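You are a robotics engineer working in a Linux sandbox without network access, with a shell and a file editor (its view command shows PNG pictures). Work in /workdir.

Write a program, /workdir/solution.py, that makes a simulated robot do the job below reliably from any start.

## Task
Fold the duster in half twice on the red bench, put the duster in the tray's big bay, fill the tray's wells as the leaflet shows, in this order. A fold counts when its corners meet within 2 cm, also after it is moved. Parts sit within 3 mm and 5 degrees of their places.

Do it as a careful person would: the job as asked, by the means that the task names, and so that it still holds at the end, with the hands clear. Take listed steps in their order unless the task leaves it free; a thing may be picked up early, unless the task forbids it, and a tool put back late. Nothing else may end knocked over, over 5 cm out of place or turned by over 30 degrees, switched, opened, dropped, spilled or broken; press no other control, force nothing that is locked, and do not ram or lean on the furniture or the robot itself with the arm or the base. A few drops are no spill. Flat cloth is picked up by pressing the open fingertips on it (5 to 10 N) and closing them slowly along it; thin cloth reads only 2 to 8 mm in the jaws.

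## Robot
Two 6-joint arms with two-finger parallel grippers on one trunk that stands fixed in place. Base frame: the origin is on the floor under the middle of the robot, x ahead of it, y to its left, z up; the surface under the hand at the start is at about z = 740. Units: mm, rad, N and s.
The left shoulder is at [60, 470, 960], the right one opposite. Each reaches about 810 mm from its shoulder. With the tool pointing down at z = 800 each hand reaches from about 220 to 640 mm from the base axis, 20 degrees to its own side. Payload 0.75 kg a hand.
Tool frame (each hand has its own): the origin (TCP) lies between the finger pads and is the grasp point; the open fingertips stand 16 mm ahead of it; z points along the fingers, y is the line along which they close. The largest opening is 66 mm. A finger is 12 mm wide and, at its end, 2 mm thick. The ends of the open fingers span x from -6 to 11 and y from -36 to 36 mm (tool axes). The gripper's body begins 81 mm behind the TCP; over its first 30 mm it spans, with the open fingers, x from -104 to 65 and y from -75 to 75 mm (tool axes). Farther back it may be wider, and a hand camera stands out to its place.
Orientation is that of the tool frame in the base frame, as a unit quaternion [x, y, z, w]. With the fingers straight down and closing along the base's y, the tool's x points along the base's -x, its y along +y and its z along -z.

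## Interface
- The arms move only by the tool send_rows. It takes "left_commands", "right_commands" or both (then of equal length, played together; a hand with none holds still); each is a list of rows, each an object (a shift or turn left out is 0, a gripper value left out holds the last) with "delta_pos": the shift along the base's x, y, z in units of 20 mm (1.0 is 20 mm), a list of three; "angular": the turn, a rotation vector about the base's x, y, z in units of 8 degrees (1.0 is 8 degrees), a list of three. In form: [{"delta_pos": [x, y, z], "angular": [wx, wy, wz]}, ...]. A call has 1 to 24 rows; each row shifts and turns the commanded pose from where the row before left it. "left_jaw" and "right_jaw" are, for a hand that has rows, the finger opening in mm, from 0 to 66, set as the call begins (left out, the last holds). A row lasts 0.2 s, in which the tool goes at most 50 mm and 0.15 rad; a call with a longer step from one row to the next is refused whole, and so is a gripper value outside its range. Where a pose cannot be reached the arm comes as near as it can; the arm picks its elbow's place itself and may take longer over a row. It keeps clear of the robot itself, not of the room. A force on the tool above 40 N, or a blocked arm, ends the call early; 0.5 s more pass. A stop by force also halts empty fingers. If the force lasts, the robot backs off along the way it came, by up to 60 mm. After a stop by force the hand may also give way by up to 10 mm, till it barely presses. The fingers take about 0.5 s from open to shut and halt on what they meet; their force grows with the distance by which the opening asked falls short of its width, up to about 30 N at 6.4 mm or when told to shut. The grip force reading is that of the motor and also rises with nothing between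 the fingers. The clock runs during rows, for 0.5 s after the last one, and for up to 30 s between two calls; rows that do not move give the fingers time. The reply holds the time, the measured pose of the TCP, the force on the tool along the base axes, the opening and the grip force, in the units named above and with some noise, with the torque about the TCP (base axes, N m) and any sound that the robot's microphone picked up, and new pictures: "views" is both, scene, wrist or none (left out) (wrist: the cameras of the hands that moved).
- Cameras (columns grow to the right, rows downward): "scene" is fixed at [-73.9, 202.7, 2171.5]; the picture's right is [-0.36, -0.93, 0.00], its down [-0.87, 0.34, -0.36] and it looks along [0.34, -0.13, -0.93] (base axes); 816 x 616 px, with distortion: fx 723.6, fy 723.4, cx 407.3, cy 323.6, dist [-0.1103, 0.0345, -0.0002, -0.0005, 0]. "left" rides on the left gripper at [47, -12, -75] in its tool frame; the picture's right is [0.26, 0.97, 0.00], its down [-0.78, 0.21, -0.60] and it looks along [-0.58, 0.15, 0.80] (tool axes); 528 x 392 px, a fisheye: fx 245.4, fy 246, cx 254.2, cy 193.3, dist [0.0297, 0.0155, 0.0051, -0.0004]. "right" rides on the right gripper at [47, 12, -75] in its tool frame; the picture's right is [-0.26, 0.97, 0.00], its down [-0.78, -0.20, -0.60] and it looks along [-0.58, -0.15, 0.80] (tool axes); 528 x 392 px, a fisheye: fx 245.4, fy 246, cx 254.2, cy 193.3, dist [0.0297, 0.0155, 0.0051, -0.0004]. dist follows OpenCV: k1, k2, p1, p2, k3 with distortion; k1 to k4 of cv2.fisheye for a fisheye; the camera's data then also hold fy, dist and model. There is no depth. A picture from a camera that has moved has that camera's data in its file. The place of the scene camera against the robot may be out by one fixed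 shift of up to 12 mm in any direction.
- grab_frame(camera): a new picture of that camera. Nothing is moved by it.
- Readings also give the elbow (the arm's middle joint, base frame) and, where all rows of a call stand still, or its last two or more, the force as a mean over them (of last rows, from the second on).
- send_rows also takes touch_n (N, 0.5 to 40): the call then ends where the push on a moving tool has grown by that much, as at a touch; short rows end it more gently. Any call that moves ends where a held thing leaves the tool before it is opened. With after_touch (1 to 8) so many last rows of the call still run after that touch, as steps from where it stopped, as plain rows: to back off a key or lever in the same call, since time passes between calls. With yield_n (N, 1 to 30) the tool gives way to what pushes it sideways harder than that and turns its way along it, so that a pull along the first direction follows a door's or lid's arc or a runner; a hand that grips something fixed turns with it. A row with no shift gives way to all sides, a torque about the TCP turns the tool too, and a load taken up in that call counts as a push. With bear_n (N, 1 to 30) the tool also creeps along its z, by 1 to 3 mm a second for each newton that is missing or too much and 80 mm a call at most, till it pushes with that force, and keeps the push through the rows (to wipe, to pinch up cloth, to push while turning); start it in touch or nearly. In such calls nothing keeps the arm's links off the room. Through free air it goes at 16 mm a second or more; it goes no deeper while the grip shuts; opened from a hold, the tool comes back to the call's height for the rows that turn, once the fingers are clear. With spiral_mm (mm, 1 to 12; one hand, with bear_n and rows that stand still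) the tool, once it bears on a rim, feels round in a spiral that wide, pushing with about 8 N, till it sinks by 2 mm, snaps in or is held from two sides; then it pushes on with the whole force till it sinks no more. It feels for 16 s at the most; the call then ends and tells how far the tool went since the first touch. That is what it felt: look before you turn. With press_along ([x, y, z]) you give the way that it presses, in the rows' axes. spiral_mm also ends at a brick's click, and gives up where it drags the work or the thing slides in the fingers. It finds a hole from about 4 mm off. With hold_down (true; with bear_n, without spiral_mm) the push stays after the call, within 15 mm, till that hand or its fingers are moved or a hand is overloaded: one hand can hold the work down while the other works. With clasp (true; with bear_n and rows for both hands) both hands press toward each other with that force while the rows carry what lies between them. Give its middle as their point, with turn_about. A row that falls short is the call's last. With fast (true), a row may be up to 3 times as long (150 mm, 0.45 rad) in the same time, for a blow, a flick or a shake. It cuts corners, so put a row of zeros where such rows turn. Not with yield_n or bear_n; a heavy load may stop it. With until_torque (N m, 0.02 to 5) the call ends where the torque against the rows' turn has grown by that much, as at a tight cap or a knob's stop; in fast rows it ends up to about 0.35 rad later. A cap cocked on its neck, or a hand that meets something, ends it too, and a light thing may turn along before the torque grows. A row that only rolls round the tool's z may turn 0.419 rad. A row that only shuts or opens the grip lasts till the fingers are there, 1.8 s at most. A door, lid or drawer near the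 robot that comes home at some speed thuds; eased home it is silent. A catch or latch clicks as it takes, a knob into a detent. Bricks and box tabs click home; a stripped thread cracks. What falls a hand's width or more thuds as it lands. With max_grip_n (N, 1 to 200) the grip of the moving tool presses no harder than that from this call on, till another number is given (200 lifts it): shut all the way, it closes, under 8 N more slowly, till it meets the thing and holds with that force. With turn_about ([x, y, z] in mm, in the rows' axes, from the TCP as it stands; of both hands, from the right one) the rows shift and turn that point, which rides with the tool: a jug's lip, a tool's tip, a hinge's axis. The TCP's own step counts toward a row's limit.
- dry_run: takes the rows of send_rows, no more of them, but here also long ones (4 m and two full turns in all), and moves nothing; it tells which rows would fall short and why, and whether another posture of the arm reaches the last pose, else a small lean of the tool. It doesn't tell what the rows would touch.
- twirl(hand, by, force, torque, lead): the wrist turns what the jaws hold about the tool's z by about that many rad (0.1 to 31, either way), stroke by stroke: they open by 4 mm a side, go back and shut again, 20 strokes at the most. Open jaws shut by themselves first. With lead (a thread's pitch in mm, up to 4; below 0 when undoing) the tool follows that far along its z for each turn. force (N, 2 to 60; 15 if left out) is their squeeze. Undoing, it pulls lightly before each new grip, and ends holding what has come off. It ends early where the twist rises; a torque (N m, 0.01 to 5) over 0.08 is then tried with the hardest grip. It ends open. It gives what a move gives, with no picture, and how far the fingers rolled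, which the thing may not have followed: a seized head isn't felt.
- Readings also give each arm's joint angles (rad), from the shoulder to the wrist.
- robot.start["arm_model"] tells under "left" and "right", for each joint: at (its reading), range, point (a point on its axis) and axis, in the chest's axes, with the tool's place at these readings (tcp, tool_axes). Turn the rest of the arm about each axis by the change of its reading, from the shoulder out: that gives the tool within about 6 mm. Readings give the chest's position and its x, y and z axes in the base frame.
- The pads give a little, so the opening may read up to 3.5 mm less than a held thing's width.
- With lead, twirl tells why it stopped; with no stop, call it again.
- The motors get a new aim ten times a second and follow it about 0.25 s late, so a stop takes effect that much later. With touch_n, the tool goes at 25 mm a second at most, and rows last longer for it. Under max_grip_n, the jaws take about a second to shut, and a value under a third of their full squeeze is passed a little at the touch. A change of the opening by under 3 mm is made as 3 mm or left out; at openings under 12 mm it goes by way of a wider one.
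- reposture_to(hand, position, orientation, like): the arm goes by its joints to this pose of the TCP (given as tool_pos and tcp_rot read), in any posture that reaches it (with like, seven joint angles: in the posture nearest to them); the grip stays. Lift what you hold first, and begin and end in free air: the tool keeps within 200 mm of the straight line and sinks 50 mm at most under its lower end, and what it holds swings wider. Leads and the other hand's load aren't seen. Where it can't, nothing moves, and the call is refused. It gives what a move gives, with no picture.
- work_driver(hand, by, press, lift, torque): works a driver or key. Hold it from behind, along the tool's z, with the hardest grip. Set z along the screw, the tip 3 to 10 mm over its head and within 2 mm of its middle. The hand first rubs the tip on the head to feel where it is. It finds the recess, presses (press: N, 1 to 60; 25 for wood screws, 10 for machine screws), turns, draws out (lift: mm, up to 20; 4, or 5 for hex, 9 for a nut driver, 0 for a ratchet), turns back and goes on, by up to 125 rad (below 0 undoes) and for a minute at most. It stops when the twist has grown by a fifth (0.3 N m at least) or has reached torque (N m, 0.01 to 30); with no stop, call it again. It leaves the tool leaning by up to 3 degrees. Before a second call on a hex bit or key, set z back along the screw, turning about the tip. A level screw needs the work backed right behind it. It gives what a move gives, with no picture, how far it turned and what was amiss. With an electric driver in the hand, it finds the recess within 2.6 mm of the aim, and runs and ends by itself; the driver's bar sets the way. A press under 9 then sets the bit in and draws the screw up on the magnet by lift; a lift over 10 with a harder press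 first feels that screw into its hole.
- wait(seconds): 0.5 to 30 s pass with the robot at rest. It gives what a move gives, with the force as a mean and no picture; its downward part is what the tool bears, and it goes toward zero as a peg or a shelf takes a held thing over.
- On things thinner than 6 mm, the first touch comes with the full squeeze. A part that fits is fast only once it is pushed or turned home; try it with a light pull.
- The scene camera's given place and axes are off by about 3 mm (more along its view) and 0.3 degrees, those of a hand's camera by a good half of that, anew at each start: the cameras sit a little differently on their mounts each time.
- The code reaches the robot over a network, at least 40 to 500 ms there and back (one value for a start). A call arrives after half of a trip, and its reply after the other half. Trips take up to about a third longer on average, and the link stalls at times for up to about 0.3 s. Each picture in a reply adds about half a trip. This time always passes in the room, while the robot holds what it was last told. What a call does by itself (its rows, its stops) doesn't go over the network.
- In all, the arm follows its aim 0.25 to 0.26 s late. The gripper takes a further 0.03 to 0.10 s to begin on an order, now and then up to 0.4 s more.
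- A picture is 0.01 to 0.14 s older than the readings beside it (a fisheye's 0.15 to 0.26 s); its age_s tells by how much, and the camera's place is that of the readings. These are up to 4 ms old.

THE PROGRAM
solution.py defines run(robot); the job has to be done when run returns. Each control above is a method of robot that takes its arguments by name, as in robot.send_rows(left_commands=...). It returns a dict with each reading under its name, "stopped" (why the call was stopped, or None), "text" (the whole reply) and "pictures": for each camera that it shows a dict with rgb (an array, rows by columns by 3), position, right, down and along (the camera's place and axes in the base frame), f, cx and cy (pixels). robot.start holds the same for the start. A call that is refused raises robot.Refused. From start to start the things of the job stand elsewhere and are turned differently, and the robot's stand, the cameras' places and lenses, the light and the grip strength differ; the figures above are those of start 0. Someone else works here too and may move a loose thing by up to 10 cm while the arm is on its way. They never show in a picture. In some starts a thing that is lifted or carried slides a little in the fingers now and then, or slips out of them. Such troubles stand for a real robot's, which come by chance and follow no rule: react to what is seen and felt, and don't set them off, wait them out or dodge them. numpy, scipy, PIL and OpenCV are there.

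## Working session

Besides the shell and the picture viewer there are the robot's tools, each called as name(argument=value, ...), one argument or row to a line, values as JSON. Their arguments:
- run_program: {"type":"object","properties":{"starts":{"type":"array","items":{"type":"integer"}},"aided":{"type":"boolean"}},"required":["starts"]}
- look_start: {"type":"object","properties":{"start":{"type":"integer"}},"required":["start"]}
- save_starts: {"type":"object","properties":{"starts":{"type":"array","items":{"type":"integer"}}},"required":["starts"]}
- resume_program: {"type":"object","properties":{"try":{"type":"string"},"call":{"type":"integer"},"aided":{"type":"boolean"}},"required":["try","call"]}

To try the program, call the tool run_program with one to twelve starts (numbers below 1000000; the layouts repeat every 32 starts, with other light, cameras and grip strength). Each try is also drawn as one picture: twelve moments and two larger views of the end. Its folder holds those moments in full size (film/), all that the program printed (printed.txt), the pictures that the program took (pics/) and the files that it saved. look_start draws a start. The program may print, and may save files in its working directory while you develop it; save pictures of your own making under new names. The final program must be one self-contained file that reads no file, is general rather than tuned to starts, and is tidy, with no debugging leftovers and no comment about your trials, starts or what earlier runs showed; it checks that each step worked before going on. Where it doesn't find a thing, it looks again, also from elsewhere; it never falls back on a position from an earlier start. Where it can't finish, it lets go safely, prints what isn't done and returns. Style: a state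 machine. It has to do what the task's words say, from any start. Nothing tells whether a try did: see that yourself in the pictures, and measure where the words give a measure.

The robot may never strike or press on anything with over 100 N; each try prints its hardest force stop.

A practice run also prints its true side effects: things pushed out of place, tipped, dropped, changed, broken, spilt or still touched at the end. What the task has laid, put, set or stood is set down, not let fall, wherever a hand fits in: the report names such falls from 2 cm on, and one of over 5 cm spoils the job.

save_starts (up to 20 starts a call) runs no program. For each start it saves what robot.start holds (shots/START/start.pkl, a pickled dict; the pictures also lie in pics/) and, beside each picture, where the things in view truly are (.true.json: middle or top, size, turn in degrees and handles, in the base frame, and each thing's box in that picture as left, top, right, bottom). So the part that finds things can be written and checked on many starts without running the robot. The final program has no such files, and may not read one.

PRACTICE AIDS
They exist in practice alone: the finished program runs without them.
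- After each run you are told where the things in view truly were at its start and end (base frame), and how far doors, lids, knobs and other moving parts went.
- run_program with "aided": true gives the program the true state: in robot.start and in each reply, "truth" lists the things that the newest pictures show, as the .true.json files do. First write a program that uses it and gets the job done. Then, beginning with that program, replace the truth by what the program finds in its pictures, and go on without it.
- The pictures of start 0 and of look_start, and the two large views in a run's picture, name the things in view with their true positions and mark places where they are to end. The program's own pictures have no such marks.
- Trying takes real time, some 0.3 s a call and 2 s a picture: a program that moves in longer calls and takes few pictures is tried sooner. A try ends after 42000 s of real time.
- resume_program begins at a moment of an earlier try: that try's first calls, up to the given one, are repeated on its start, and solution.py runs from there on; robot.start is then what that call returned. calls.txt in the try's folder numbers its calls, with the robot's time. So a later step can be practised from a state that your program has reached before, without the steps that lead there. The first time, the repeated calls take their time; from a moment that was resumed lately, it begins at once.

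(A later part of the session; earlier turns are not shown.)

```bash
cd /workdir/dev; cat src/00_head.py src/10_geom.py src/20_arm.py
```

```text
"""Pack the wood care kit: spread and fold the duster, stow it, then fill the tray's wells.

Lengths are in mm and angles in rad. Places are given in the base frame; each arm is
calibrated against the bench and the tray, so that its true pose is known.
"""
import copy
import itertools
from dataclasses import dataclass, field

import cv2
import numpy as np
from scipy import ndimage
from scipy.optimize import least_squares
from scipy.spatial.transform import Rotation

BENCH_Z = 740.0
BENCH_SIZE = (700.0, 1300.0)
TRAY_SIZE = (356.0, 232.0)
TRAY_RIM_Z = BENCH_Z + 32
TRAY_PLATE_Z = BENCH_Z + 24
TRAY_FLOOR_Z = BENCH_Z + 8
BIG_BAY = (63.0, 0.0, 214.0, 216.0)     # middle and size in the tray's frame
WELL_BAY = (-111.0, 0.0, 118.0, 216.0)

# The leaflet's plan in the order of its steps: middle and size of each part's well.
WELLS = {
    "beeswax tin": (-80.0, 0.0, 50.0),
    "soap bottle": (-80.0, -68.0, 38.0),
    "oil bottle": (-80.0, 68.0, 38.0),
    "cork rubber": (-145.0, -66.0, 32.0, 48.0),
    "cream filler stick": (-145.0, -6.0, 20.0, 20.0),
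    "red filler stick": (-145.0, 37.0, 20.0, 20.0),
    "black filler stick": (-145.0, 80.0, 20.0, 20.0),
}

HANDS = ("left", "right")
OPEN = 66.0
TIP = 16.0
UP = np.array([0.0, 0.0, 1.0])
DOWN = np.diag([-1.0, 1.0, -1.0])
DEG = np.pi / 180


class Trouble(Exception):
    """A step could not be carried out."""
# ---------------------------------------------------------------- geometry

def rot_z(a):
    c, s = np.cos(a), np.sin(a)
    return np.array([[c, -s, 0], [s, c, 0], [0, 0, 1]])


def rot_y(a):
    c, s = np.cos(a), np.sin(a)
    return np.array([[c, 0, s], [0, 1, 0], [-s, 0, c]])


def turn(vector):
    return cv2.Rodrigues(np.array(vector, float))[0]


def turn_of(matrix):
    return Rotation.from_matrix(matrix).as_rotvec()


def norm(v):
    return np.linalg.norm(v, axis=-1)


def unit(v):
    v = np.asarray(v, float)
    return v / np.maximum(norm(v), 1e-9)[..., None]


def wrap(angle, period=2 * np.pi):
    return (angle + period / 2) % period - period / 2


def heading(v):
    return np.arctan2(v[1], v[0])


def along(angle):
    return np.array([np.cos(angle), np.sin(angle), 0.0])


def at_height(p, z):
    return np.array([p[0], p[1], z], float)


def attitude(yaw, tilt=(0.0, 0.0, 0.0)):
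    """Tool axes: pointing down, the camera facing along yaw, then tipped by a level turn."""
    return turn(tilt) @ rot_z(yaw) @ DOWN


def leaning(direction, angle):
    """The level turn that swings downward fingers toward a heading."""
    return along(direction - np.pi / 2) * angle


def tilt_of(axes):
    z = axes[:, 2]
    return leaning(heading(z), np.arccos(np.clip(-z[2], -1, 1)))


def yaw_of(axes):
    return heading(-(turn(-tilt_of(axes)) @ axes)[:, 0])


def to_world(place, points):
    """Points of a level frame at place = (x, y, yaw) in the base frame."""
    return np.asarray(points, float) @ rot_z(place[2]).T + at_height(place, 0)


def to_local(place, points):
    return (np.asarray(points, float) - at_height(place, 0)) @ rot_z(place[2])


def segment_distance(points, a, b):
    share = np.clip((points - a) @ (b - a) / max((b - a) @ (b - a), 1e-9), 0, 1)
    return norm(points - a - np.multiply.outer(share, b - a))


class View:
    """A picture with its camera's place and lens."""

    def __init__(self, picture):
        self.rgb = np.ascontiguousarray(picture["rgb"])
        self.position = np.array(picture["position"], float)
        u, _, v = np.linalg.svd(np.array([picture[k] for k in ("right", "down", "along")]).T)
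        self.axes = u @ v
        self.focal = np.array([picture["f"], picture.get("fy", picture["f"])], float)
        self.centre = np.array([picture["cx"], picture["cy"]], float)
        self.dist = np.array(picture.get("dist", np.zeros(5)), float)
        self.fisheye = picture.get("model") == "fisheye"
        self.clear = np.ones(self.rgb.shape[:2], np.uint8)
        self.maps = {}
        self.reading = None
        self.tool = None

    def placed(self, position, axes):
        other = copy.copy(self)
        other.position, other.axes = position, axes
        return other

    def nudged(self, change):
        return self.placed(self.position + change[:3], turn(change[3:] * DEG) @ self.axes)

    def project(self, points):
        q = (np.asarray(points, float) - self.position) @ self.axes
        if self.fisheye:
            r = np.hypot(q[..., 0], q[..., 1]) + 1e-9
            t = np.arctan2(r, q[..., 2])
            scale = t * np.polyval([*self.dist[::-1], 1], np.minimum(t * t, 3)) / r
            return q[..., :2] * scale[..., None] * self.focal + self.centre
        depth = np.maximum(q[..., 2], 1)
        x, y = q[..., 0] / depth, q[..., 1] / depth
        k1, k2, p1, p2, k3 = self.dist
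        r2 = np.minimum(x * x + y * y, 1.5)
        gain = 1 + r2 * (k1 + r2 * (k2 + r2 * k3)) + np.clip(2 * (p1 * y + p2 * x), -.1, .1)
        return np.stack([x * gain + p2 * r2, y * gain + p1 * r2], -1) * self.focal + self.centre

    def rays(self, pixels):
        pixels = np.asarray(pixels, float)
        lens = np.array([[self.focal[0], 0, self.centre[0]],
                         [0, self.focal[1], self.centre[1]], [0, 0, 1]])
        undistort = cv2.fisheye.undistortPoints if self.fisheye else cv2.undistortPoints
        flat = undistort(pixels.reshape(-1, 1, 2).copy(), lens, self.dist).reshape(-1, 2)
        rays = unit(np.c_[flat, np.ones(len(flat))]) @ self.axes.T
        return rays.reshape(pixels.shape[:-1] + (3,))

    def hit(self, pixels, z):
        rays = self.rays(pixels)
        reach = (z - self.position[2]) / np.minimum(rays[..., 2], -1e-3)
        return self.position + rays * reach[..., None]

    def sample(self, image, points, mode=cv2.INTER_LINEAR):
        return sample(image, self.project(points), mode)

    def sees(self, points):
        return self.sample(self.clear, points, cv2.INTER_NEAREST) > 0


def sample(image, pixels, mode=cv2.INTER_LINEAR):
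    """Values of an image at an array of pixels; zero outside it."""
    grid = np.clip(pixels, -99, 9999).astype(np.float32)
    values = cv2.remap(image, grid.reshape(-1, grid.shape[-2], 2), None, mode)
    return values.reshape(grid.shape[:-1] + image.shape[2:])
# ---------------------------------------------------------------- arms

UPPER_ARM = np.array([60.0, 0.0, 300.0])
FOREARM = 300.0
HAND_LENGTH = 199.7
JOINT_FRICTION = np.array([2.2, 14.0, 6.5, 1.0, 3.0, 3.0]) * 1e-3   # as lag behind the aim
JOINT_SOFTNESS = np.array([0, 3.27, 0.87, 3.33, 5.73, 0]) * 1e-6      # per N mm
HAND_WEIGHT, ELBOW_WEIGHT = 15.0, 3.67


class Arm:
    """Kinematics of one arm, its readings, and the error between read and true poses.

    The error holds six joint offsets, a shift and turn of the shoulder, and a shift and
    turn of the camera on its mount (mm and degrees).
    """

    def __init__(self, name, start):
        model = start["arm_model"][name]
        self.name = name
        self.side = 1 if name == "left" else -1
        self.shoulder = np.round(start["chest position"]) + model["point"][1]
        self.signs = np.array([-self.side, 1, 1, -self.side, 1, -self.side])
        self.low, self.high = np.delete(model["range"], 2, axis=0).T
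        self.error = np.zeros(18)
        self.lag = np.zeros(6)
        self.read(start)
        self.resync()
        view = View(start["pictures"][name])
        p, axes = self.read_pose
        self.mount = (view.position - p) @ axes, axes.T @ view.axes

    def read(self, reply):
        self.read_pose = (np.array(reply[self.name + "_tool_pos"], float),
                          Rotation.from_quat(reply[self.name + "_tcp_rot"]).as_matrix())
        self.joints = np.delete(reply[self.name + "_joint angles"], 2) * self.signs
        self.gap = reply[self.name + "_finger_gap"]
        self.force = np.array(reply.get(self.name + "_mean force", reply[self.name + "_ft_force"]))
        self.p, self.axes = self.true_pose(*self.read_pose, self.joints)

    def resync(self):
        """Take the pose that the arm has come to rest in as the one it aims at."""
        self.p, self.axes = self.true_pose(*self.read_pose, self.joints)
        self.aim = self.p, self.axes
        self.aim_joints = self.solve(*self.read_pose)
        self.command = self.offset(*self.read_pose, self.aim_joints,
                                   self.sag(self.aim_joints) + self.lag)

    def chain(self, q):
        """Elbow, wrist, TCP and the axes of the forearm's end and of the tool."""
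        axes = rot_z(q[0]) @ rot_y(q[1])
        elbow = self.shoulder + axes @ UPPER_ARM
        fore = axes @ rot_y(q[2]) @ rot_z(q[3])
        wrist = elbow + fore[:, 2] * FOREARM
        tool = fore @ rot_y(q[4]) @ rot_z(q[5])
        return elbow, wrist, wrist + tool[:, 2] * HAND_LENGTH, fore, tool

    def solve(self, p, axes):
        """Joint angles for a read pose; the elbow is straight where it is too far."""
        wrist = p - axes[:, 2] * HAND_LENGTH - self.shoulder
        upper, crook = norm(UPPER_ARM), np.arctan2(UPPER_ARM[0], UPPER_ARM[2])
        cosine = (wrist @ wrist - upper ** 2 - FOREARM ** 2) / (2 * upper * FOREARM)
        bend = np.arccos(np.clip(cosine, -1, 1))
        lift = (np.arctan2(norm(wrist[:2]), wrist[2])
                - np.arctan2(FOREARM * np.sin(bend), upper + FOREARM * np.cos(bend)))
        rest = (rot_z(heading(wrist)) @ rot_y(lift + bend)).T @ axes
        return np.array([heading(wrist), lift - crook, bend + crook, heading(rest[:, 2]),
                         np.arccos(np.clip(rest[2, 2], -1, 1)), np.arctan2(rest[2, 1], -rest[2, 0])])

    def slack(self, p, axes):
        """The least angle by which a true pose keeps the joints off their ends, and the
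        elbow and the wrist from standing straight."""
        q = self.as_read(p, axes)[2]
        return min(*(q - self.low - 0.05), *(self.high - q - 0.05), (q[2] - 0.42) / 2,
                   q[4] - 0.2, 1.45 - abs(q[3]))

    def stretch(self, p, axes):
        return norm(p - axes[:, 2] * HAND_LENGTH - self.shoulder)

    def reaches(self, p, axes):
        return self.slack(p, axes) > 0.02

    def offset(self, p, axes, q, change):
        before, after = self.chain(q), self.chain(q + change)
        return p + after[2] - before[2], after[4] @ before[4].T @ axes

    def give(self, q, lever):
        """How far the joints yield to one newton that pushes the hand up, lever mm from the wrist."""
        elbow, wrist, _, fore, tool = self.chain(q)
        out, hand = along(q[0]), tool[:, 2] * lever
        moment = np.cross(hand, -UP) @ fore
        return -JOINT_SOFTNESS * [0, out @ (wrist + hand - self.shoulder), out @ (wrist + hand - elbow),
                                  moment[2], moment[1], 0]

    def sag(self, q):
        """How far the joints' aims must lead for the arm to hang at q."""
        lead = self.give(q, 100) * HAND_WEIGHT
        lead[1] -= JOINT_SOFTNESS[1] * ELBOW_WEIGHT * along(q[0]) @ (self.chain(q)[0] - self.shoulder)
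        return lead

    def true_pose(self, p, axes, q, error=None):
        error = self.error if error is None else error
        p, axes = self.offset(p, axes, q, error[:6] * DEG)
        base = turn(error[9:12] * DEG)
        return self.shoulder + error[6:9] + base @ (p - self.shoulder), base @ axes

    def as_read(self, p, axes):
        """The readings (place, axes, joints) at which the tool truly has this pose."""
        read_p, read_axes = p, axes
        for _ in range(3):
            got_p, got_axes = self.true_pose(read_p, read_axes, self.solve(read_p, read_axes))
            read_p, read_axes = read_p + p - got_p, read_axes @ got_axes.T @ axes
        read_axes = turn(turn_of(read_axes))
        return read_p, read_axes, self.solve(read_p, read_axes)

    def locate(self, view, error=None):
        """The view of this hand's camera from where it truly was."""
        error = self.error if error is None else error
        p, axes = self.true_pose(*view.reading, error)
        view = view.placed(p + axes @ (self.mount[0] + error[12:15]),
                           axes @ turn(error[15:] * DEG) @ self.mount[1])
        view.tool = p, axes
        return view

    def view(self, picture):
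        view = View(picture)
        axes = view.axes @ self.mount[1].T
        view.reading = view.position - axes @ self.mount[0], axes, self.joints
        view.clear = finger_free(view.placed(*self.mount), self.gap)
        return self.locate(view)

    def bearing(self, p):
        return heading(p - self.shoulder)

    def eased(self, p, yaw, tilt=(0.0, 0.0, 0.0), most=60 * DEG, tip=0.0):
        """The pose with the point tip mm ahead of the TCP at p, leaning outward as little as
        it must beyond the given tilt; None where it is out of reach."""
        for lean in np.arange(0, most + 1e-6, 2.5 * DEG):
            axes = attitude(yaw, tilt + leaning(self.bearing(p), lean))
            if self.reaches(p - axes[:, 2] * tip, axes):
                return p - axes[:, 2] * tip, axes
        return None

    def gazing(self, p, target, below=22 * DEG):
        """A pose at p whose camera has the target this far off the fingers' direction."""
        sight = np.asarray(target, float) - p
        slope = np.arctan2(norm(sight[:2]) + 47, 75 - sight[2])
        poses = (self.eased(np.array(p, float), heading(sight),
                            leaning(heading(sight), (slope - below) * share))
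                 for share in (1, 0.8, 0.6, 0.4, 0))
        return next(filter(None, poses), None)

    @property
    def rest(self):
        return np.array([270.0, self.side * 490.0, 1010.0]), attitude(0)

    def spell(self, p, axes):
        """A pose as seven numbers that can be blended without passing the wrist's end."""
        bearing = self.bearing(p)
        return np.r_[p, bearing + wrap(yaw_of(axes) - bearing), tilt_of(axes)]

    def way(self, start, end, count):
        """Poses from start to end: straight, or by the joints where that would flip the wrist."""
        marks = np.linspace(self.spell(*start), self.spell(*end), count + 1)[1:]
        poses = [(mark[:3], attitude(mark[3], mark[4:])) for mark in marks]
        least = min(self.slack(*start), self.slack(*end), 0) - 0.06
        if all(self.slack(*pose) > least for pose in poses[::2]):
            return poses
        dbg("by joints", self.name, start[0], end[0])
        joints = np.linspace(self.as_read(*start)[2], self.as_read(*end)[2], count + 1)[1:]
        return [self.true_pose(*self.chain(q)[2::2], q) for q in joints]

    def row_to(self, p, axes):
        """The row that brings the tool to a true pose, allowing for sag and friction."""
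        read_p, read_axes, q = self.as_read(p, axes)
        self.lag = np.clip(self.lag + 12 * (q - self.aim_joints), -JOINT_FRICTION, JOINT_FRICTION)
        command = self.offset(read_p, read_axes, q, self.sag(q) + self.lag)
        row = np.r_[command[0] - self.command[0], turn_of(command[1] @ self.command[1].T)]
        self.aim, self.aim_joints, self.command = (p, axes), q, command
        return row


class Rig:
    """Moves the arms between true poses and takes pictures."""

    def __init__(self, robot):
        self.robot = robot
        self.left, self.right = (Arm(name, robot.start) for name in HANDS)
        self.arms = self.left, self.right
        self.scene_error = np.zeros(6)
        self.halt = None

    def other(self, arm):
        return self.left if arm is self.right else self.right

    def take(self, reply):
        for arm in self.arms:
            arm.read(reply)
        short = [key for key in reply if "out of reach" in key]
        self.halt = reply["stopped"] or (short[0] if short else None)

    def send(self, rows, jaws=None, **options):
        """Play rows (arm -> array) in as many calls as it takes; False if they were cut short."""
        for arm, gap in (jaws or {}).items():
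            options[arm.name + "_jaw"] = float(np.clip(gap, 0, OPEN))
        count = len(next(iter(rows.values())))
        for part in np.array_split(np.arange(count), -(-count // 24)):
            for arm, table in rows.items():
                options[arm.name + "_commands"] = [
                    {"delta_pos": (row[:3] / 20).tolist(), "angular": (row[3:] / (8 * DEG)).tolist()}
                    for row in np.asarray(table, float)[part]]
            self.take(self.robot.send_rows(**options))
            if self.halt:
                for arm in rows:
                    arm.resync()
                return False
        return True

    def move(self, routes, speed=180.0, jaws=None, free=True, rest=1, **options):
        """Lead arms through their waypoints (arm -> list of true poses), keeping in step.

        After a free move the arm is taken to be where it was aimed, so that the next move
        makes up for what it missed. Without free, a miss stays on as a push.
        """
        rows = {arm: [] for arm in routes}
        for leg in zip(*routes.values()):
            spans = [arm.spell(*pose) - arm.spell(*arm.aim) for arm, pose in zip(routes, leg)]
            count = int(np.ceil(max(max(norm(s[:3]) / (0.2 * speed), norm(s[3:]) / 0.125, 0.5)
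                                    for s in spans)))
            for poses in zip(*[arm.way(arm.aim, pose, count) for arm, pose in zip(routes, leg)]):
                row = {arm: arm.row_to(*pose) for arm, pose in zip(routes, poses)}
                pieces = 1 + int(max(max(norm(r[:3]) / 49, norm(r[3:]) / 0.148) for r in row.values()))
                for arm in routes:
                    rows[arm] += [row[arm] / pieces] * pieces
        done = self.send({arm: table + [np.zeros(6)] * rest for arm, table in rows.items()},
                         jaws, **options)
        if free:
            for arm in routes:
                arm.resync()
        return done

    def settle(self, poses, within=1.5, tries=3):
        """Correct arms in free air (arm -> true pose) till they are there."""
        for _ in range(tries):
            off = {arm: [pose] for arm, pose in poses.items()
                   if norm(arm.p - pose[0]) > within
                   or norm(turn_of(pose[1] @ arm.axes.T)) > within * 0.7 * DEG}
            if not off:
                return
            self.move(off)

    def grip(self, jaws, rows=3, **options):
        return self.send({arm: np.zeros((rows, 6)) for arm in jaws}, jaws, **options)

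    def look(self, arm):
        return arm.view(self.robot.grab_frame(camera=arm.name)["pictures"][arm.name])

    def scene_view(self, picture):
        view = View(picture).nudged(self.scene_error)
        view.clear = arm_free(view, {arm: arm.joints for arm in self.arms})
        return view

    def overview(self):
        return self.scene_view(self.robot.grab_frame(camera="scene")["pictures"]["scene"])
```

```bash
cd /workdir/dev; cat src/25_mask.py src/27_room.py src/30_world.py src/35_survey.py
```

```text
# ---------------------------------------------------------------- what the robot hides

# Two convex pieces of a finger in tool axes, y counted outward from its pad.
FINGER = (
    np.array([(6, 0, 17), (-7, 0, 17), (6, 5, 17), (-7, 5, 17),
              (32, 1, -58), (-22, 1, -58), (16, 24, -25), (-14, 24, -25)], float),
    np.array([(19, 12, -20), (12, 32, -20), (-14, 34, -17), (15, 43, -28), (-16, 43, -28),
              (24, 38, -75), (-24, 38, -75), (36, 0, -75), (-24, 0, -75)], float),
)
BALL = unit([v for v in itertools.product((-1, 0, 1), repeat=3) if any(v)])


def box_corners(*spans):
    return np.array(list(itertools.product(*spans)), float)


GRIPPER = (box_corners((-35, 65), (-78, 78), (-200, -70)),
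           box_corners((-135, 0), (-35, 35), (-190, -80)),
           np.r_[box_corners((-25, 36), (-72, 72), (-75, -20)),
                 box_corners((-8, 8), (-38, 38), (17,))])


def blot_out(mask, view, corners):
    """Clear the pixels of a mask that a convex body with these corners covers."""
    if view.fisheye:
        corners = np.linspace(corners[:, None], corners[None], 5).reshape(-1, 3)
        corners = corners[(corners - view.position) @ view.axes[:, 2] > -20]
    if len(corners):
        pixels = np.clip(view.project(corners), -9999, 9999).astype(np.int32)
        cv2.fillConvexPoly(mask, cv2.convexHull(pixels), 0)


def finger_free(view, gap):
    """The pixels of a hand's camera (placed in tool axes) that show the room."""
    rows, columns = np.indices(view.clear.shape)
    mask = (np.hypot(columns - view.centre[0], rows - view.centre[1]) < 1.12 * view.focal[0])
    mask = mask.astype(np.uint8)
    for piece, side in itertools.product(FINGER, (1, -1)):
        blot_out(mask, view, (piece + [0, gap / 2, 0]) * [1, side, 1])
    mask[-28:] = 0
    return cv2.erode(mask, disc(6), borderValue=0)


def arm_free(view, postures):
    """The clear pixels of a view that arms at these joint angles leave uncovered."""
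    mask = view.clear.copy()
    for arm, q in postures.items():
        elbow, wrist, tcp, _, axes = arm.chain(q)
        for a, b, radius in ((arm.shoulder - 100 * UP, arm.shoulder, 85),
                             (arm.shoulder, elbow, 75), (elbow, elbow, 105), (elbow, wrist, 58)):
            blot_out(mask, view, np.r_[a + BALL * radius, b + BALL * radius])
        for piece in GRIPPER:
            blot_out(mask, view, tcp + piece @ axes.T)
    return mask


def disc(radius):
    return cv2.getStructuringElement(cv2.MORPH_ELLIPSE, (2 * int(radius) + 1,) * 2)
# ---------------------------------------------------------------- room for the hands

@dataclass
class Block:
    """An upright obstacle: its place (x, y, yaw), its diameter or two sides, and its top."""
    place: tuple
    size: tuple
    top: float

    def distance(self, points):
        return np.maximum(outside_by(to_local(self.place, points), 0, 0, *self.size),
                          np.asarray(points)[..., 2] - self.top)


SHOULDER_BEAM = Block((60, 0, 0), (244, 1200), 865)
TRAVEL_Z = BENCH_Z + 160


def lattice(*spans, step):
    return box_corners(*(np.linspace(a, b, 2 + int((b - a) / step)) for a, b in spans))


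# The hand behind the fingers in tool axes: rail, camera, bracket and wrist.
HAND_BOXES = np.array([((-35, 35), (-76, 76), (-110, -68)), ((35, 66), (-30, 30), (-110, -70)),
                       ((-133, -35), (-28, 28), (-145, -85)), ((-38, 38), (-38, 38), (-235, -110))])
FOREARM_RADIUS = 45.0
HAND_BODY = np.concatenate([lattice(*box, step=28) for box in HAND_BOXES])
FINGER_BODY = np.concatenate([(piece[:, None] + piece[None])[np.triu_indices(len(piece))] / 2
                              for piece in FINGER])


def hand_points(pose, gap):
    finger = FINGER_BODY + [0, gap / 2, 0]
    return pose[0] + np.r_[HAND_BODY, finger, finger * [1, -1, 1]] @ pose[1].T


def room(pose, gap, blocks):
    """How far the hand keeps from the blocks, and its body from the bench."""
    points = hand_points(pose, gap)
    return min(points[:len(HAND_BODY), 2].min() - BENCH_Z - 5,
               SHOULDER_BEAM.distance(points).min() - 12,
               *(block.distance(points).min() for block in blocks))


def apart(poses, gap):
    """The distance between the two hands and forearms in these poses (arm -> pose)."""
    def forearm(arm):
        return arm.chain(arm.solve(*poses[arm]))[:2]

    distances = []
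    for arm, other in itertools.permutations(poses):
        points = hand_points(poses[other], gap)
        own = (points - poses[arm][0]) @ poses[arm][1]
        beyond = np.maximum(HAND_BOXES[..., 0] - own[:, None], own[:, None] - HAND_BOXES[..., 1])
        distances += [(norm(np.maximum(beyond, 0)) + np.minimum(beyond.max(-1), 0)).min(),
                      segment_distance(points, *forearm(arm)).min() - FOREARM_RADIUS,
                      segment_distance(np.linspace(*forearm(other), 12), *forearm(arm)).min()
                      - 2 * FOREARM_RADIUS]
    return min(distances)


def pitched(p, yaw, pitch, tip=0.0):
    """The pose with level jaws, leaning along yaw, whose point tip mm ahead of the TCP is at p."""
    axes = attitude(yaw, leaning(yaw, pitch))
    return np.asarray(p, float) - axes[:, 2] * tip, axes


def shifted(pose, by):
    return pose[0] + by, pose[1]


def best_pose(arm, p, cost, gap, blocks, tip=0.0, margin=8.0, yaws=np.arange(-180, 180, 7.5) * DEG,
              also=lambda pose: True):
    """The pose with level jaws at p of the least cost(yaw, pitch) that has reach and room."""
    choices = itertools.product(yaws, np.arange(-50, 51, 5) * DEG)
    for price, yaw, pitch in sorted((cost(*choice), *choice) for choice in choices):
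        if price == np.inf:
            break
        pose = pitched(p, yaw, pitch, tip)
        if (arm.stretch(*pose) < 595 and room(pose, gap, blocks) > margin and arm.reaches(*pose)
                and also(pose)):
            return pose
    return None


def pair_poses(tips, yaws, before, blocks, firm):
    """Poses of both hands with their fingertips at tips: as near to upright, to their yaws and
    to the poses before as reach and room allow. The firm hands give way the least."""
    arms = list(tips)
    yaws = {arm: arm.bearing(tips[arm]) + np.clip(wrap(yaws[arm] - arm.bearing(tips[arm])), -2.6, 2.6)
            for arm in arms}
    weights = np.concatenate([np.array([1.0, 1, 0.9]) * (1.5 if arm in firm else 1) for arm in arms])
    last = np.concatenate([tilt_of(before[arm][1]) for arm in arms])
    away = np.concatenate([leaning(heading(along(arm.bearing(tips[arm])) + unit(tips[other] - tips[arm])), 0.7)
                           for arm, other in itertools.permutations(arms)])

    def poses(values):
        axes = {arm: attitude(yaws[arm] + swing, (x, y, 0))
                for arm, (x, y, swing) in zip(arms, values.reshape(2, 3))}
        return {arm: (tips[arm] - axes[arm][:, 2] * TIP, axes[arm]) for arm in arms}

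    def shortfalls(values):
        pair = poses(values)
        return np.maximum([26 - apart(pair, 22)] + [
            short for arm, pose in pair.items() for short in (
                11 - room(pose, 22, blocks), 12 - 150 * arm.slack(*pose), arm.stretch(*pose) - 588)], 0)

    for first in (last, away):
        values = least_squares(lambda v: np.r_[weights * v, 0.5 * (v - last), 0.4 * shortfalls(v)],
                               first + 0.01, diff_step=1e-4, xtol=3e-3, ftol=1e-3, max_nfev=30).x
        if shortfalls(values).max() < 7:
            return poses(values)
    raise Trouble("the hands have no room to hold the duster there")


def aloft(arm, pose, z=TRAVEL_Z):
    """The pose raised to at least this height, drawn in toward the shoulder if it has to be."""
    p = at_height(pose[0], max(pose[0][2], z))
    for back in range(0, 90, 10):
        if arm.slack(p - along(arm.bearing(p)) * back, pose[1]) > -0.02:
            return p - along(arm.bearing(p)) * back, pose[1]
    return p, pose[1]


def travel(rig, poses, jaws=None, speed=220.0, **options):
    """Take hands to their poses (arm -> pose) over the top of what stands on the bench."""
    return rig.move({arm: [aloft(arm, arm.aim), aloft(arm, pose), pose]
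                     for arm, pose in poses.items()}, speed, jaws, rest=2, **options)
# ---------------------------------------------------------------- colours and edges

def hues(rgb):
    """Log red-to-green and green-to-blue ratios, which shade leaves nearly unchanged."""
    level = np.log(np.asarray(rgb, np.float32) + 2)
    return level[..., 0] - level[..., 1], level[..., 1] - level[..., 2]


def is_bench(rgb):
    red, yellow = hues(rgb)
    return (red > 0.27) & (red < 0.62) & (abs(yellow - 0.03) < 0.17)


def is_wood(rgb):
    red, yellow = hues(rgb)
    return (red > 0.05) & (red < 0.3) & (yellow > 0.18) & (yellow < 0.58)


def balanced(view):
    """The picture in the colours of a standard light, taken from the bench's paint."""
    rgb = view.rgb.astype(np.float32)
    small = cv2.blur(rgb, (3, 3))[::4, ::4]
    paint = small[is_bench(small) & (view.clear[::4, ::4] > 0) & (small[..., 0] > 45)]
    if len(paint) < 150:
        return rgb
    gain = np.array([100, 65, 63.5]) / np.median(paint, axis=0)
    level = gain.mean()
    return rgb * (np.clip(gain / level, 0.9, 1.1) * np.clip(level, 0.7, 1.45)).astype(np.float32)


def line_edge(a, b, normal, count, trim):
    """Samples of a straight edge: point, direction, and normal toward the brighter side."""
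    a, b = np.asarray(a, float), np.asarray(b, float)
    way = unit(b - a)
    points = np.linspace(a + way * trim, b - way * trim, count)
    return np.stack([points, np.tile(way, (count, 1)), np.tile(normal, (count, 1))], 1)


def rectangle_edges(x, y, length, width, z, count, trim, outward=1):
    corners = np.array([(1, -1, 0), (1, 1, 0), (-1, 1, 0), (-1, -1, 0)]) * [length / 2, width / 2, 0]
    return np.concatenate([
        line_edge(corners[i] + [x, y, z], corners[(i + 1) % 4] + [x, y, z],
                  along(i * np.pi / 2) * outward, count, trim) for i in range(4)])


def circle_edges(x, y, diameter, z, count):
    normals = np.array([along(a) for a in np.arange(count) * 2 * np.pi / count])
    return np.stack([normals * diameter / 2 + [x, y, z], np.cross(UP, normals), normals], 1)


BENCH_EDGES = rectangle_edges(0, 0, *BENCH_SIZE, BENCH_Z, 70, 10, outward=-1)
TRAY_OUTER_EDGES = rectangle_edges(0, 0, *TRAY_SIZE, TRAY_RIM_Z, 20, 8, outward=-1)
TRAY_INNER_EDGES = np.concatenate(
    [circle_edges(*well, TRAY_PLATE_Z, 24) if len(well) == 3
     else rectangle_edges(*well, TRAY_PLATE_Z, 5, 3) for well in WELLS.values()]
    + [rectangle_edges(*bay, TRAY_RIM_Z, 14, 8) for bay in (BIG_BAY, WELL_BAY)])


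def snap(view, image, edges, reach, least):
    """Find, within reach pixels of each edge sample, where the image rises along its normal
    (or, in a colour image, changes).

    Returns which samples were found, and their pixels and image normals.
    """
    start = view.project(edges[:, 0])
    way = unit(view.project(edges[:, 0] + edges[:, 1]) - start)
    normal = np.c_[way[:, 1], -way[:, 0]]
    normal *= np.sign((normal * (view.project(edges[:, 0] + edges[:, 2]) - start)).sum(1))[:, None]
    steps = np.arange(-reach - 1.5, reach + 1.6, 0.5)
    line = start[:, None] + normal[:, None] * steps[:, None]
    profile = sum(sample(image, line + k * way[:, None], cv2.INTER_CUBIC) for k in (-1.2, 0, 1.2)) / 3
    clear = sample(view.clear, line, cv2.INTER_NEAREST)[:, 2:-2]
    rise, steps = profile[:, 4:] - profile[:, :-4], steps[2:-2]
    if image.ndim == 3:
        rise = norm(rise - 0.5 * rise.mean(-1, keepdims=True))
    best = np.argmax((rise * clear * np.exp(-0.5 * (steps / reach) ** 2))[:, 1:-1], 1) + 1
    each = np.arange(len(best))
    before, peak, after = rise[each, best - 1], rise[each, best], rise[each, best + 1]
    shift = steps[best] + 0.25 * np.clip(
        (before - after) / np.minimum(before - 2 * peak + after, -1e-6), -2, 2)
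    found = (clear[each, best] > 0) & (clear[:, len(steps) // 2] > 0) & (peak > least)
    return found, (start + normal * shift[:, None])[found], normal[found]


def improve(blocks, x, mean, spread, scale, steps=1):
    """Robust Gauss-Newton steps. Each block is (indices of x, residuals of these values)."""
    x = np.array(x, float)
    for _ in range(steps):
        matrix, vector = np.diag(1 / spread ** 2), (x - mean) / spread ** 2
        for indices, residuals in blocks:
            now = residuals(x[indices])
            slopes = np.array([(residuals(x[indices] + step) - now) / step.sum()
                               for step in np.diag(spread[indices] * 1e-3)])
            weighted = slopes / (1 + (now / scale) ** 2)
            matrix[np.ix_(indices, indices)] += weighted @ slopes.T
            vector[indices] += weighted @ now
        x -= np.linalg.solve(matrix, vector)
    return x


# ---------------------------------------------------------------- bench, tray and calibration

class Grid:
    """A level raster over the bench; rows run along x and columns along y."""

    def __init__(self, xs, ys, step):
        self.origin, self.step = np.array([xs[0], ys[0]], float), step
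        self.xy = np.stack(np.meshgrid(np.arange(*xs, step), np.arange(*ys, step), indexing="ij"), -1)

    def points(self, z):
        return np.dstack([self.xy, np.full(self.xy.shape[:2], z)])

    def cell(self, points):
        """(column, row) of points, as pixels of an image on this grid."""
        return ((np.asarray(points)[..., :2] - self.origin) / self.step)[..., ::-1]

    def place(self, cells):
        return self.origin + np.asarray(cells, float)[..., ::-1] * self.step


def match_shape(grid, evidence, shape, radius, yaws):
    """The best score and place (x, y, yaw) of a weight pattern shape(local points)."""
    patch = Grid((-radius, radius + 1), (-radius, radius + 1), grid.step).points(0)
    best = -np.inf, None
    for yaw in yaws:
        weights = shape(patch @ rot_z(yaw)).astype(np.float32)
        scores = cv2.filter2D(evidence.astype(np.float32), -1, weights / abs(weights).sum(),
                              borderType=cv2.BORDER_CONSTANT)
        _, score, _, cell = cv2.minMaxLoc(scores)
        if score > best[0]:
            best = score, np.array([*grid.place(cell), yaw])
    return best


def outside_by(points, x, y, *size):
    """How far points lie outside a circle or a rectangle; negative inside."""
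    if len(size) == 1:
        return norm(points[..., :2] - [x, y]) - size[0] / 2
    return (abs(points[..., :2] - [x, y]) - np.array(size) / 2).max(-1)


def colour_evidence(views, points, test):
    """Between 1 where all views show the colour at these points and -1 where none does."""
    seen = [view.sees(points) for view in views]
    votes = sum((2.0 * test(view.sample(cv2.blur(balanced(view), (3, 3)), points)) - 1) * sees
                for view, sees in zip(views, seen))
    return votes / np.maximum(np.sum(seen, axis=0), 1)


def find_bench(views):
    def shape(p):
        out = outside_by(p, 0, 0, *BENCH_SIZE)
        return np.where(out < 0, 0.1 + 0.9 * (out > -60), -1.0 * (out < 60))

    grid = Grid((0, 1300), (-1100, 1100), 10)
    evidence = colour_evidence(views, grid.points(BENCH_Z), is_bench)
    score, place = match_shape(grid, evidence, shape, 800, np.arange(-30, 31, 1.5) * DEG)
    return place if score > 0.25 else None


def find_tray(views):
    def shape(p):
        out = outside_by(p, 0, 0, *TRAY_SIZE)
        return np.where(out < 0, 0.3 + 0.7 * (out > -24), -1.0 * (out < 24))

    def well_brightness(place):
        wells = to_world(place, [(x, y, TRAY_PLATE_Z) for x, y, *_ in WELLS.values()])
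        seen = [view.sample(balanced(view)[..., 0], wells)[view.sees(wells)] for view in views]
        return np.mean(np.r_[np.concatenate(seen), 100])

    grid = Grid((150, 1100), (-900, 900), 4)
    evidence = colour_evidence(views, grid.points(TRAY_PLATE_Z - 6), is_wood)
    score, place = match_shape(grid, evidence, shape, 244, np.arange(-90, 90, 2) * DEG)
    if score < 0.45:
        return None
    return min(place, place + [0, 0, np.pi], key=well_brightness)


def edge_images(view):
    """Images in which the bench's paint, the tray's wood and plain light stand out."""
    rgb = cv2.GaussianBlur(balanced(view), (0, 0), 0.7)
    light = rgb ** 1.7 / 43
    return light[..., 0] - light[..., 1], light[..., 1] - 0.48 * light[..., 0], light.mean(2)


def landmark_residuals(view, images, bench, tray, reach):
    """Match the bench's and tray's edges; gives residuals(view, bench, tray) in pixels."""
    def behind(edges, place):
        return ((to_local(place, view.position) - edges[:, 0]) * edges[:, 2]).sum(1) > 3

    def match(edges, place, image, least):
        world = edges @ rot_z(place[2]).T
        world[:, 0, :2] += place[:2]
        found, pixels, normals = snap(view, image, world, reach, least)
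        return edges[found, 0], pixels, normals

    outline = TRAY_OUTER_EDGES.copy()
    outline[~behind(outline, tray), 0, 2] = BENCH_Z
    groups = [match(BENCH_EDGES[behind(BENCH_EDGES, bench)], bench, images[0], 3),
              match(outline if reach > 4 else outline[behind(outline, tray)], tray, images[1], 4)]
    if reach <= 6:
        groups.append(match(TRAY_INNER_EDGES, tray, images[2], 6))
    on_bench, on_tray = groups[0][0], np.concatenate([g[0] for g in groups[1:]])
    pixels, normals = (np.concatenate([g[k] for g in groups]) for k in (1, 2))

    def residuals(view, bench, tray):
        points = np.r_[to_world(bench, on_bench), to_world(tray, on_tray)]
        return ((view.project(points) - pixels) * normals).sum(1)
    return residuals


ARM_SPREAD = np.r_[[1.0, 1.0, 1.0, 3.0, 2.0, 3.0], [3.0] * 3, [0.3] * 3, [2.0] * 3, [0.2] * 3]


def calibrate(rig, scene, hand_views, bench, tray):
    """Fit both arms' errors, the scene camera and the two places to all pictures at once.

    Returns the bench's and tray's places and each picture's typical miss in pixels.
    """
    x = np.r_[bench, tray, np.zeros(42)]
    mean = x.copy()
    spread = np.r_[[30, 30, 0.1] * 2, [8.0] * 3, [0.4] * 3, ARM_SPREAD, ARM_SPREAD]
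    shots = [(np.r_[:12], scene.nudged, edge_images(scene))]
    for arm, view in hand_views:
        first = 12 + 18 * rig.arms.index(arm)
        shots.append((np.r_[:6, first:first + 18],
                      lambda error, arm=arm, view=view: arm.locate(view, error), edge_images(view)))
    for reach in (36, 30, 22, 14, 9, 6, 4, 3, 2):
        blocks = []
        for indices, placed, images in shots:
            misses = landmark_residuals(placed(x[indices][6:]), images, x[:3], x[3:6],
                                        reach if len(indices) > 12 else min(reach, 10))
            blocks.append((indices, lambda v, misses=misses, placed=placed:
                           misses(placed(v[6:]), v[:3], v[3:6])))
        x = improve(blocks, x, mean, spread / max(1, reach / 6), max(0.5, reach / 5), steps=2)
    rig.scene_error = rig.scene_error + x[6:12]
    for arm, error in zip(rig.arms, (x[12:30], x[30:])):
        arm.error = error
        arm.resync()
    return x[:3], x[3:6], np.array([np.median(np.r_[abs(f(x[i])), 0]) for i, f in blocks])
class Site:
    """Where the bench, the tray and the parts are."""

    def __init__(self, bench, tray):
        self.bench, self.tray = bench, tray
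        self.parts = {}

    def on_bench(self, x, y, z=BENCH_Z):
        return to_world(self.bench, (x, y, z))

    def on_tray(self, x, y, z=TRAY_PLATE_Z):
        return to_world(self.tray, (x, y, z))

    @property
    def front(self):
        """The x of the bench's near edge."""
        return self.on_bench(-BENCH_SIZE[0] / 2, -self.bench[1])[0]

    @property
    def lane(self):
        """The y at which the duster is worked on: beside the tray, and off the middle, so
        that both hands reach one of its ends."""
        least = to_world(self.tray, TRAY_OUTER_EDGES[:, 0])[:, 1].max() + DUSTER / 2 + 55
        return float(np.clip(least, 60, 120) if least > -55 else max(least, -65))

    def floor(self, p):
        """The height of the surface under a place."""
        p = to_local(self.tray, p)
        if outside_by(p, *BIG_BAY) < 0:
            return TRAY_FLOOR_Z
        return TRAY_PLATE_Z if outside_by(p, 0, 0, *TRAY_SIZE) < 0 else BENCH_Z

    def fixtures(self):
        """The tray, and the space behind it, where the leaflet slopes back."""
        return [Block(self.tray, TRAY_SIZE, TRAY_RIM_Z)] + [
            Block((*self.on_tray(420 + back, 0)[:2], self.tray[2]), (400, 660), BENCH_Z + top)
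            for back, top in ((0, 100), (25, 190), (50, 285))]

    def blocks(self, but=None):
        return self.fixtures() + [part.block() for name, part in self.parts.items() if name != but]


def take_views(rig, poses):
    poses = {arm: [pose] for arm, pose in poses.items() if pose is not None}
    if poses:
        rig.move(poses, speed=220, rest=2)
    return [(arm, rig.look(arm)) for arm in poses]


def calibration_tour(rig, site):
    """Pairs of poses, spread over where the hands will work, that face the landmarks."""
    wells, bay = site.on_tray(-110, 0), site.on_tray(30, 0)
    near_left, far_left = site.on_bench(-300, 600), site.on_bench(300, 600)
    middle = site.on_bench(-330, 0)
    left = [((-250, 130, 930), wells), ((-120, 200, 1010), wells), ((-240, 420, 920), near_left),
            ((-80, 480, 920), near_left), ((60, 440, 930), far_left), ((-40, 260, 900), middle),
            ((-290, 300, 900), middle), ((-300, 560, 900), far_left), ((0, 300, 900), far_left)]
    right = [((-150, -110, 880), wells), ((-40, -100, 880), wells), ((-170, 0, 840), wells),
             ((-130, 90, 850), wells), ((-160, 230, 890), wells), ((-30, 250, 900), wells),
             ((20, 60, 870), wells), ((-190, 60, 960), bay), ((-140, 340, 920), bay)]
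    for (a, a_target), (b, b_target) in zip(left, right):
        yield {rig.left: rig.left.gazing(site.on_bench(*a), a_target),
               rig.right: rig.right.gazing(site.on_tray(*b), b_target)}


def survey(rig):
    """Find the bench and the tray and calibrate the arms against them."""
    views = []
    for rounds in ([(370, 270, -45), (340, 440, 20)], [(440, 230, 0), (300, 350, -80)]):
        for x, y, yaw in rounds:
            views += take_views(rig, {arm: arm.eased(np.array([x, arm.side * y, 1040.0]),
                                                     arm.side * yaw * DEG) for arm in rig.arms})
        views += take_views(rig, {arm: arm.rest for arm in rig.arms})
        scene = rig.overview()
        seen = [scene, scene] + [view for _, view in views]
        site = Site(find_bench(seen), find_tray(seen))
        dbg("coarse", site.bench, site.tray)
        if site.bench is None or site.tray is None:
            continue
        for poses in calibration_tour(rig, site):
            views += take_views(rig, poses)
        site.bench, site.tray, misses = calibrate(rig, scene, views, site.bench, site.tray)
        dbg("fine", site.bench, site.tray, misses * 10, rig.scene_error, rig.left.error, rig.right.error)
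        keep("calib", site.bench, site.tray, rig.scene_error, rig.left.error, rig.right.error)
        if np.percentile(misses, 75) < 0.6:
            return site, [arm.locate(view) for arm, view in views]
    raise Trouble("the bench and the tray were not found")
```

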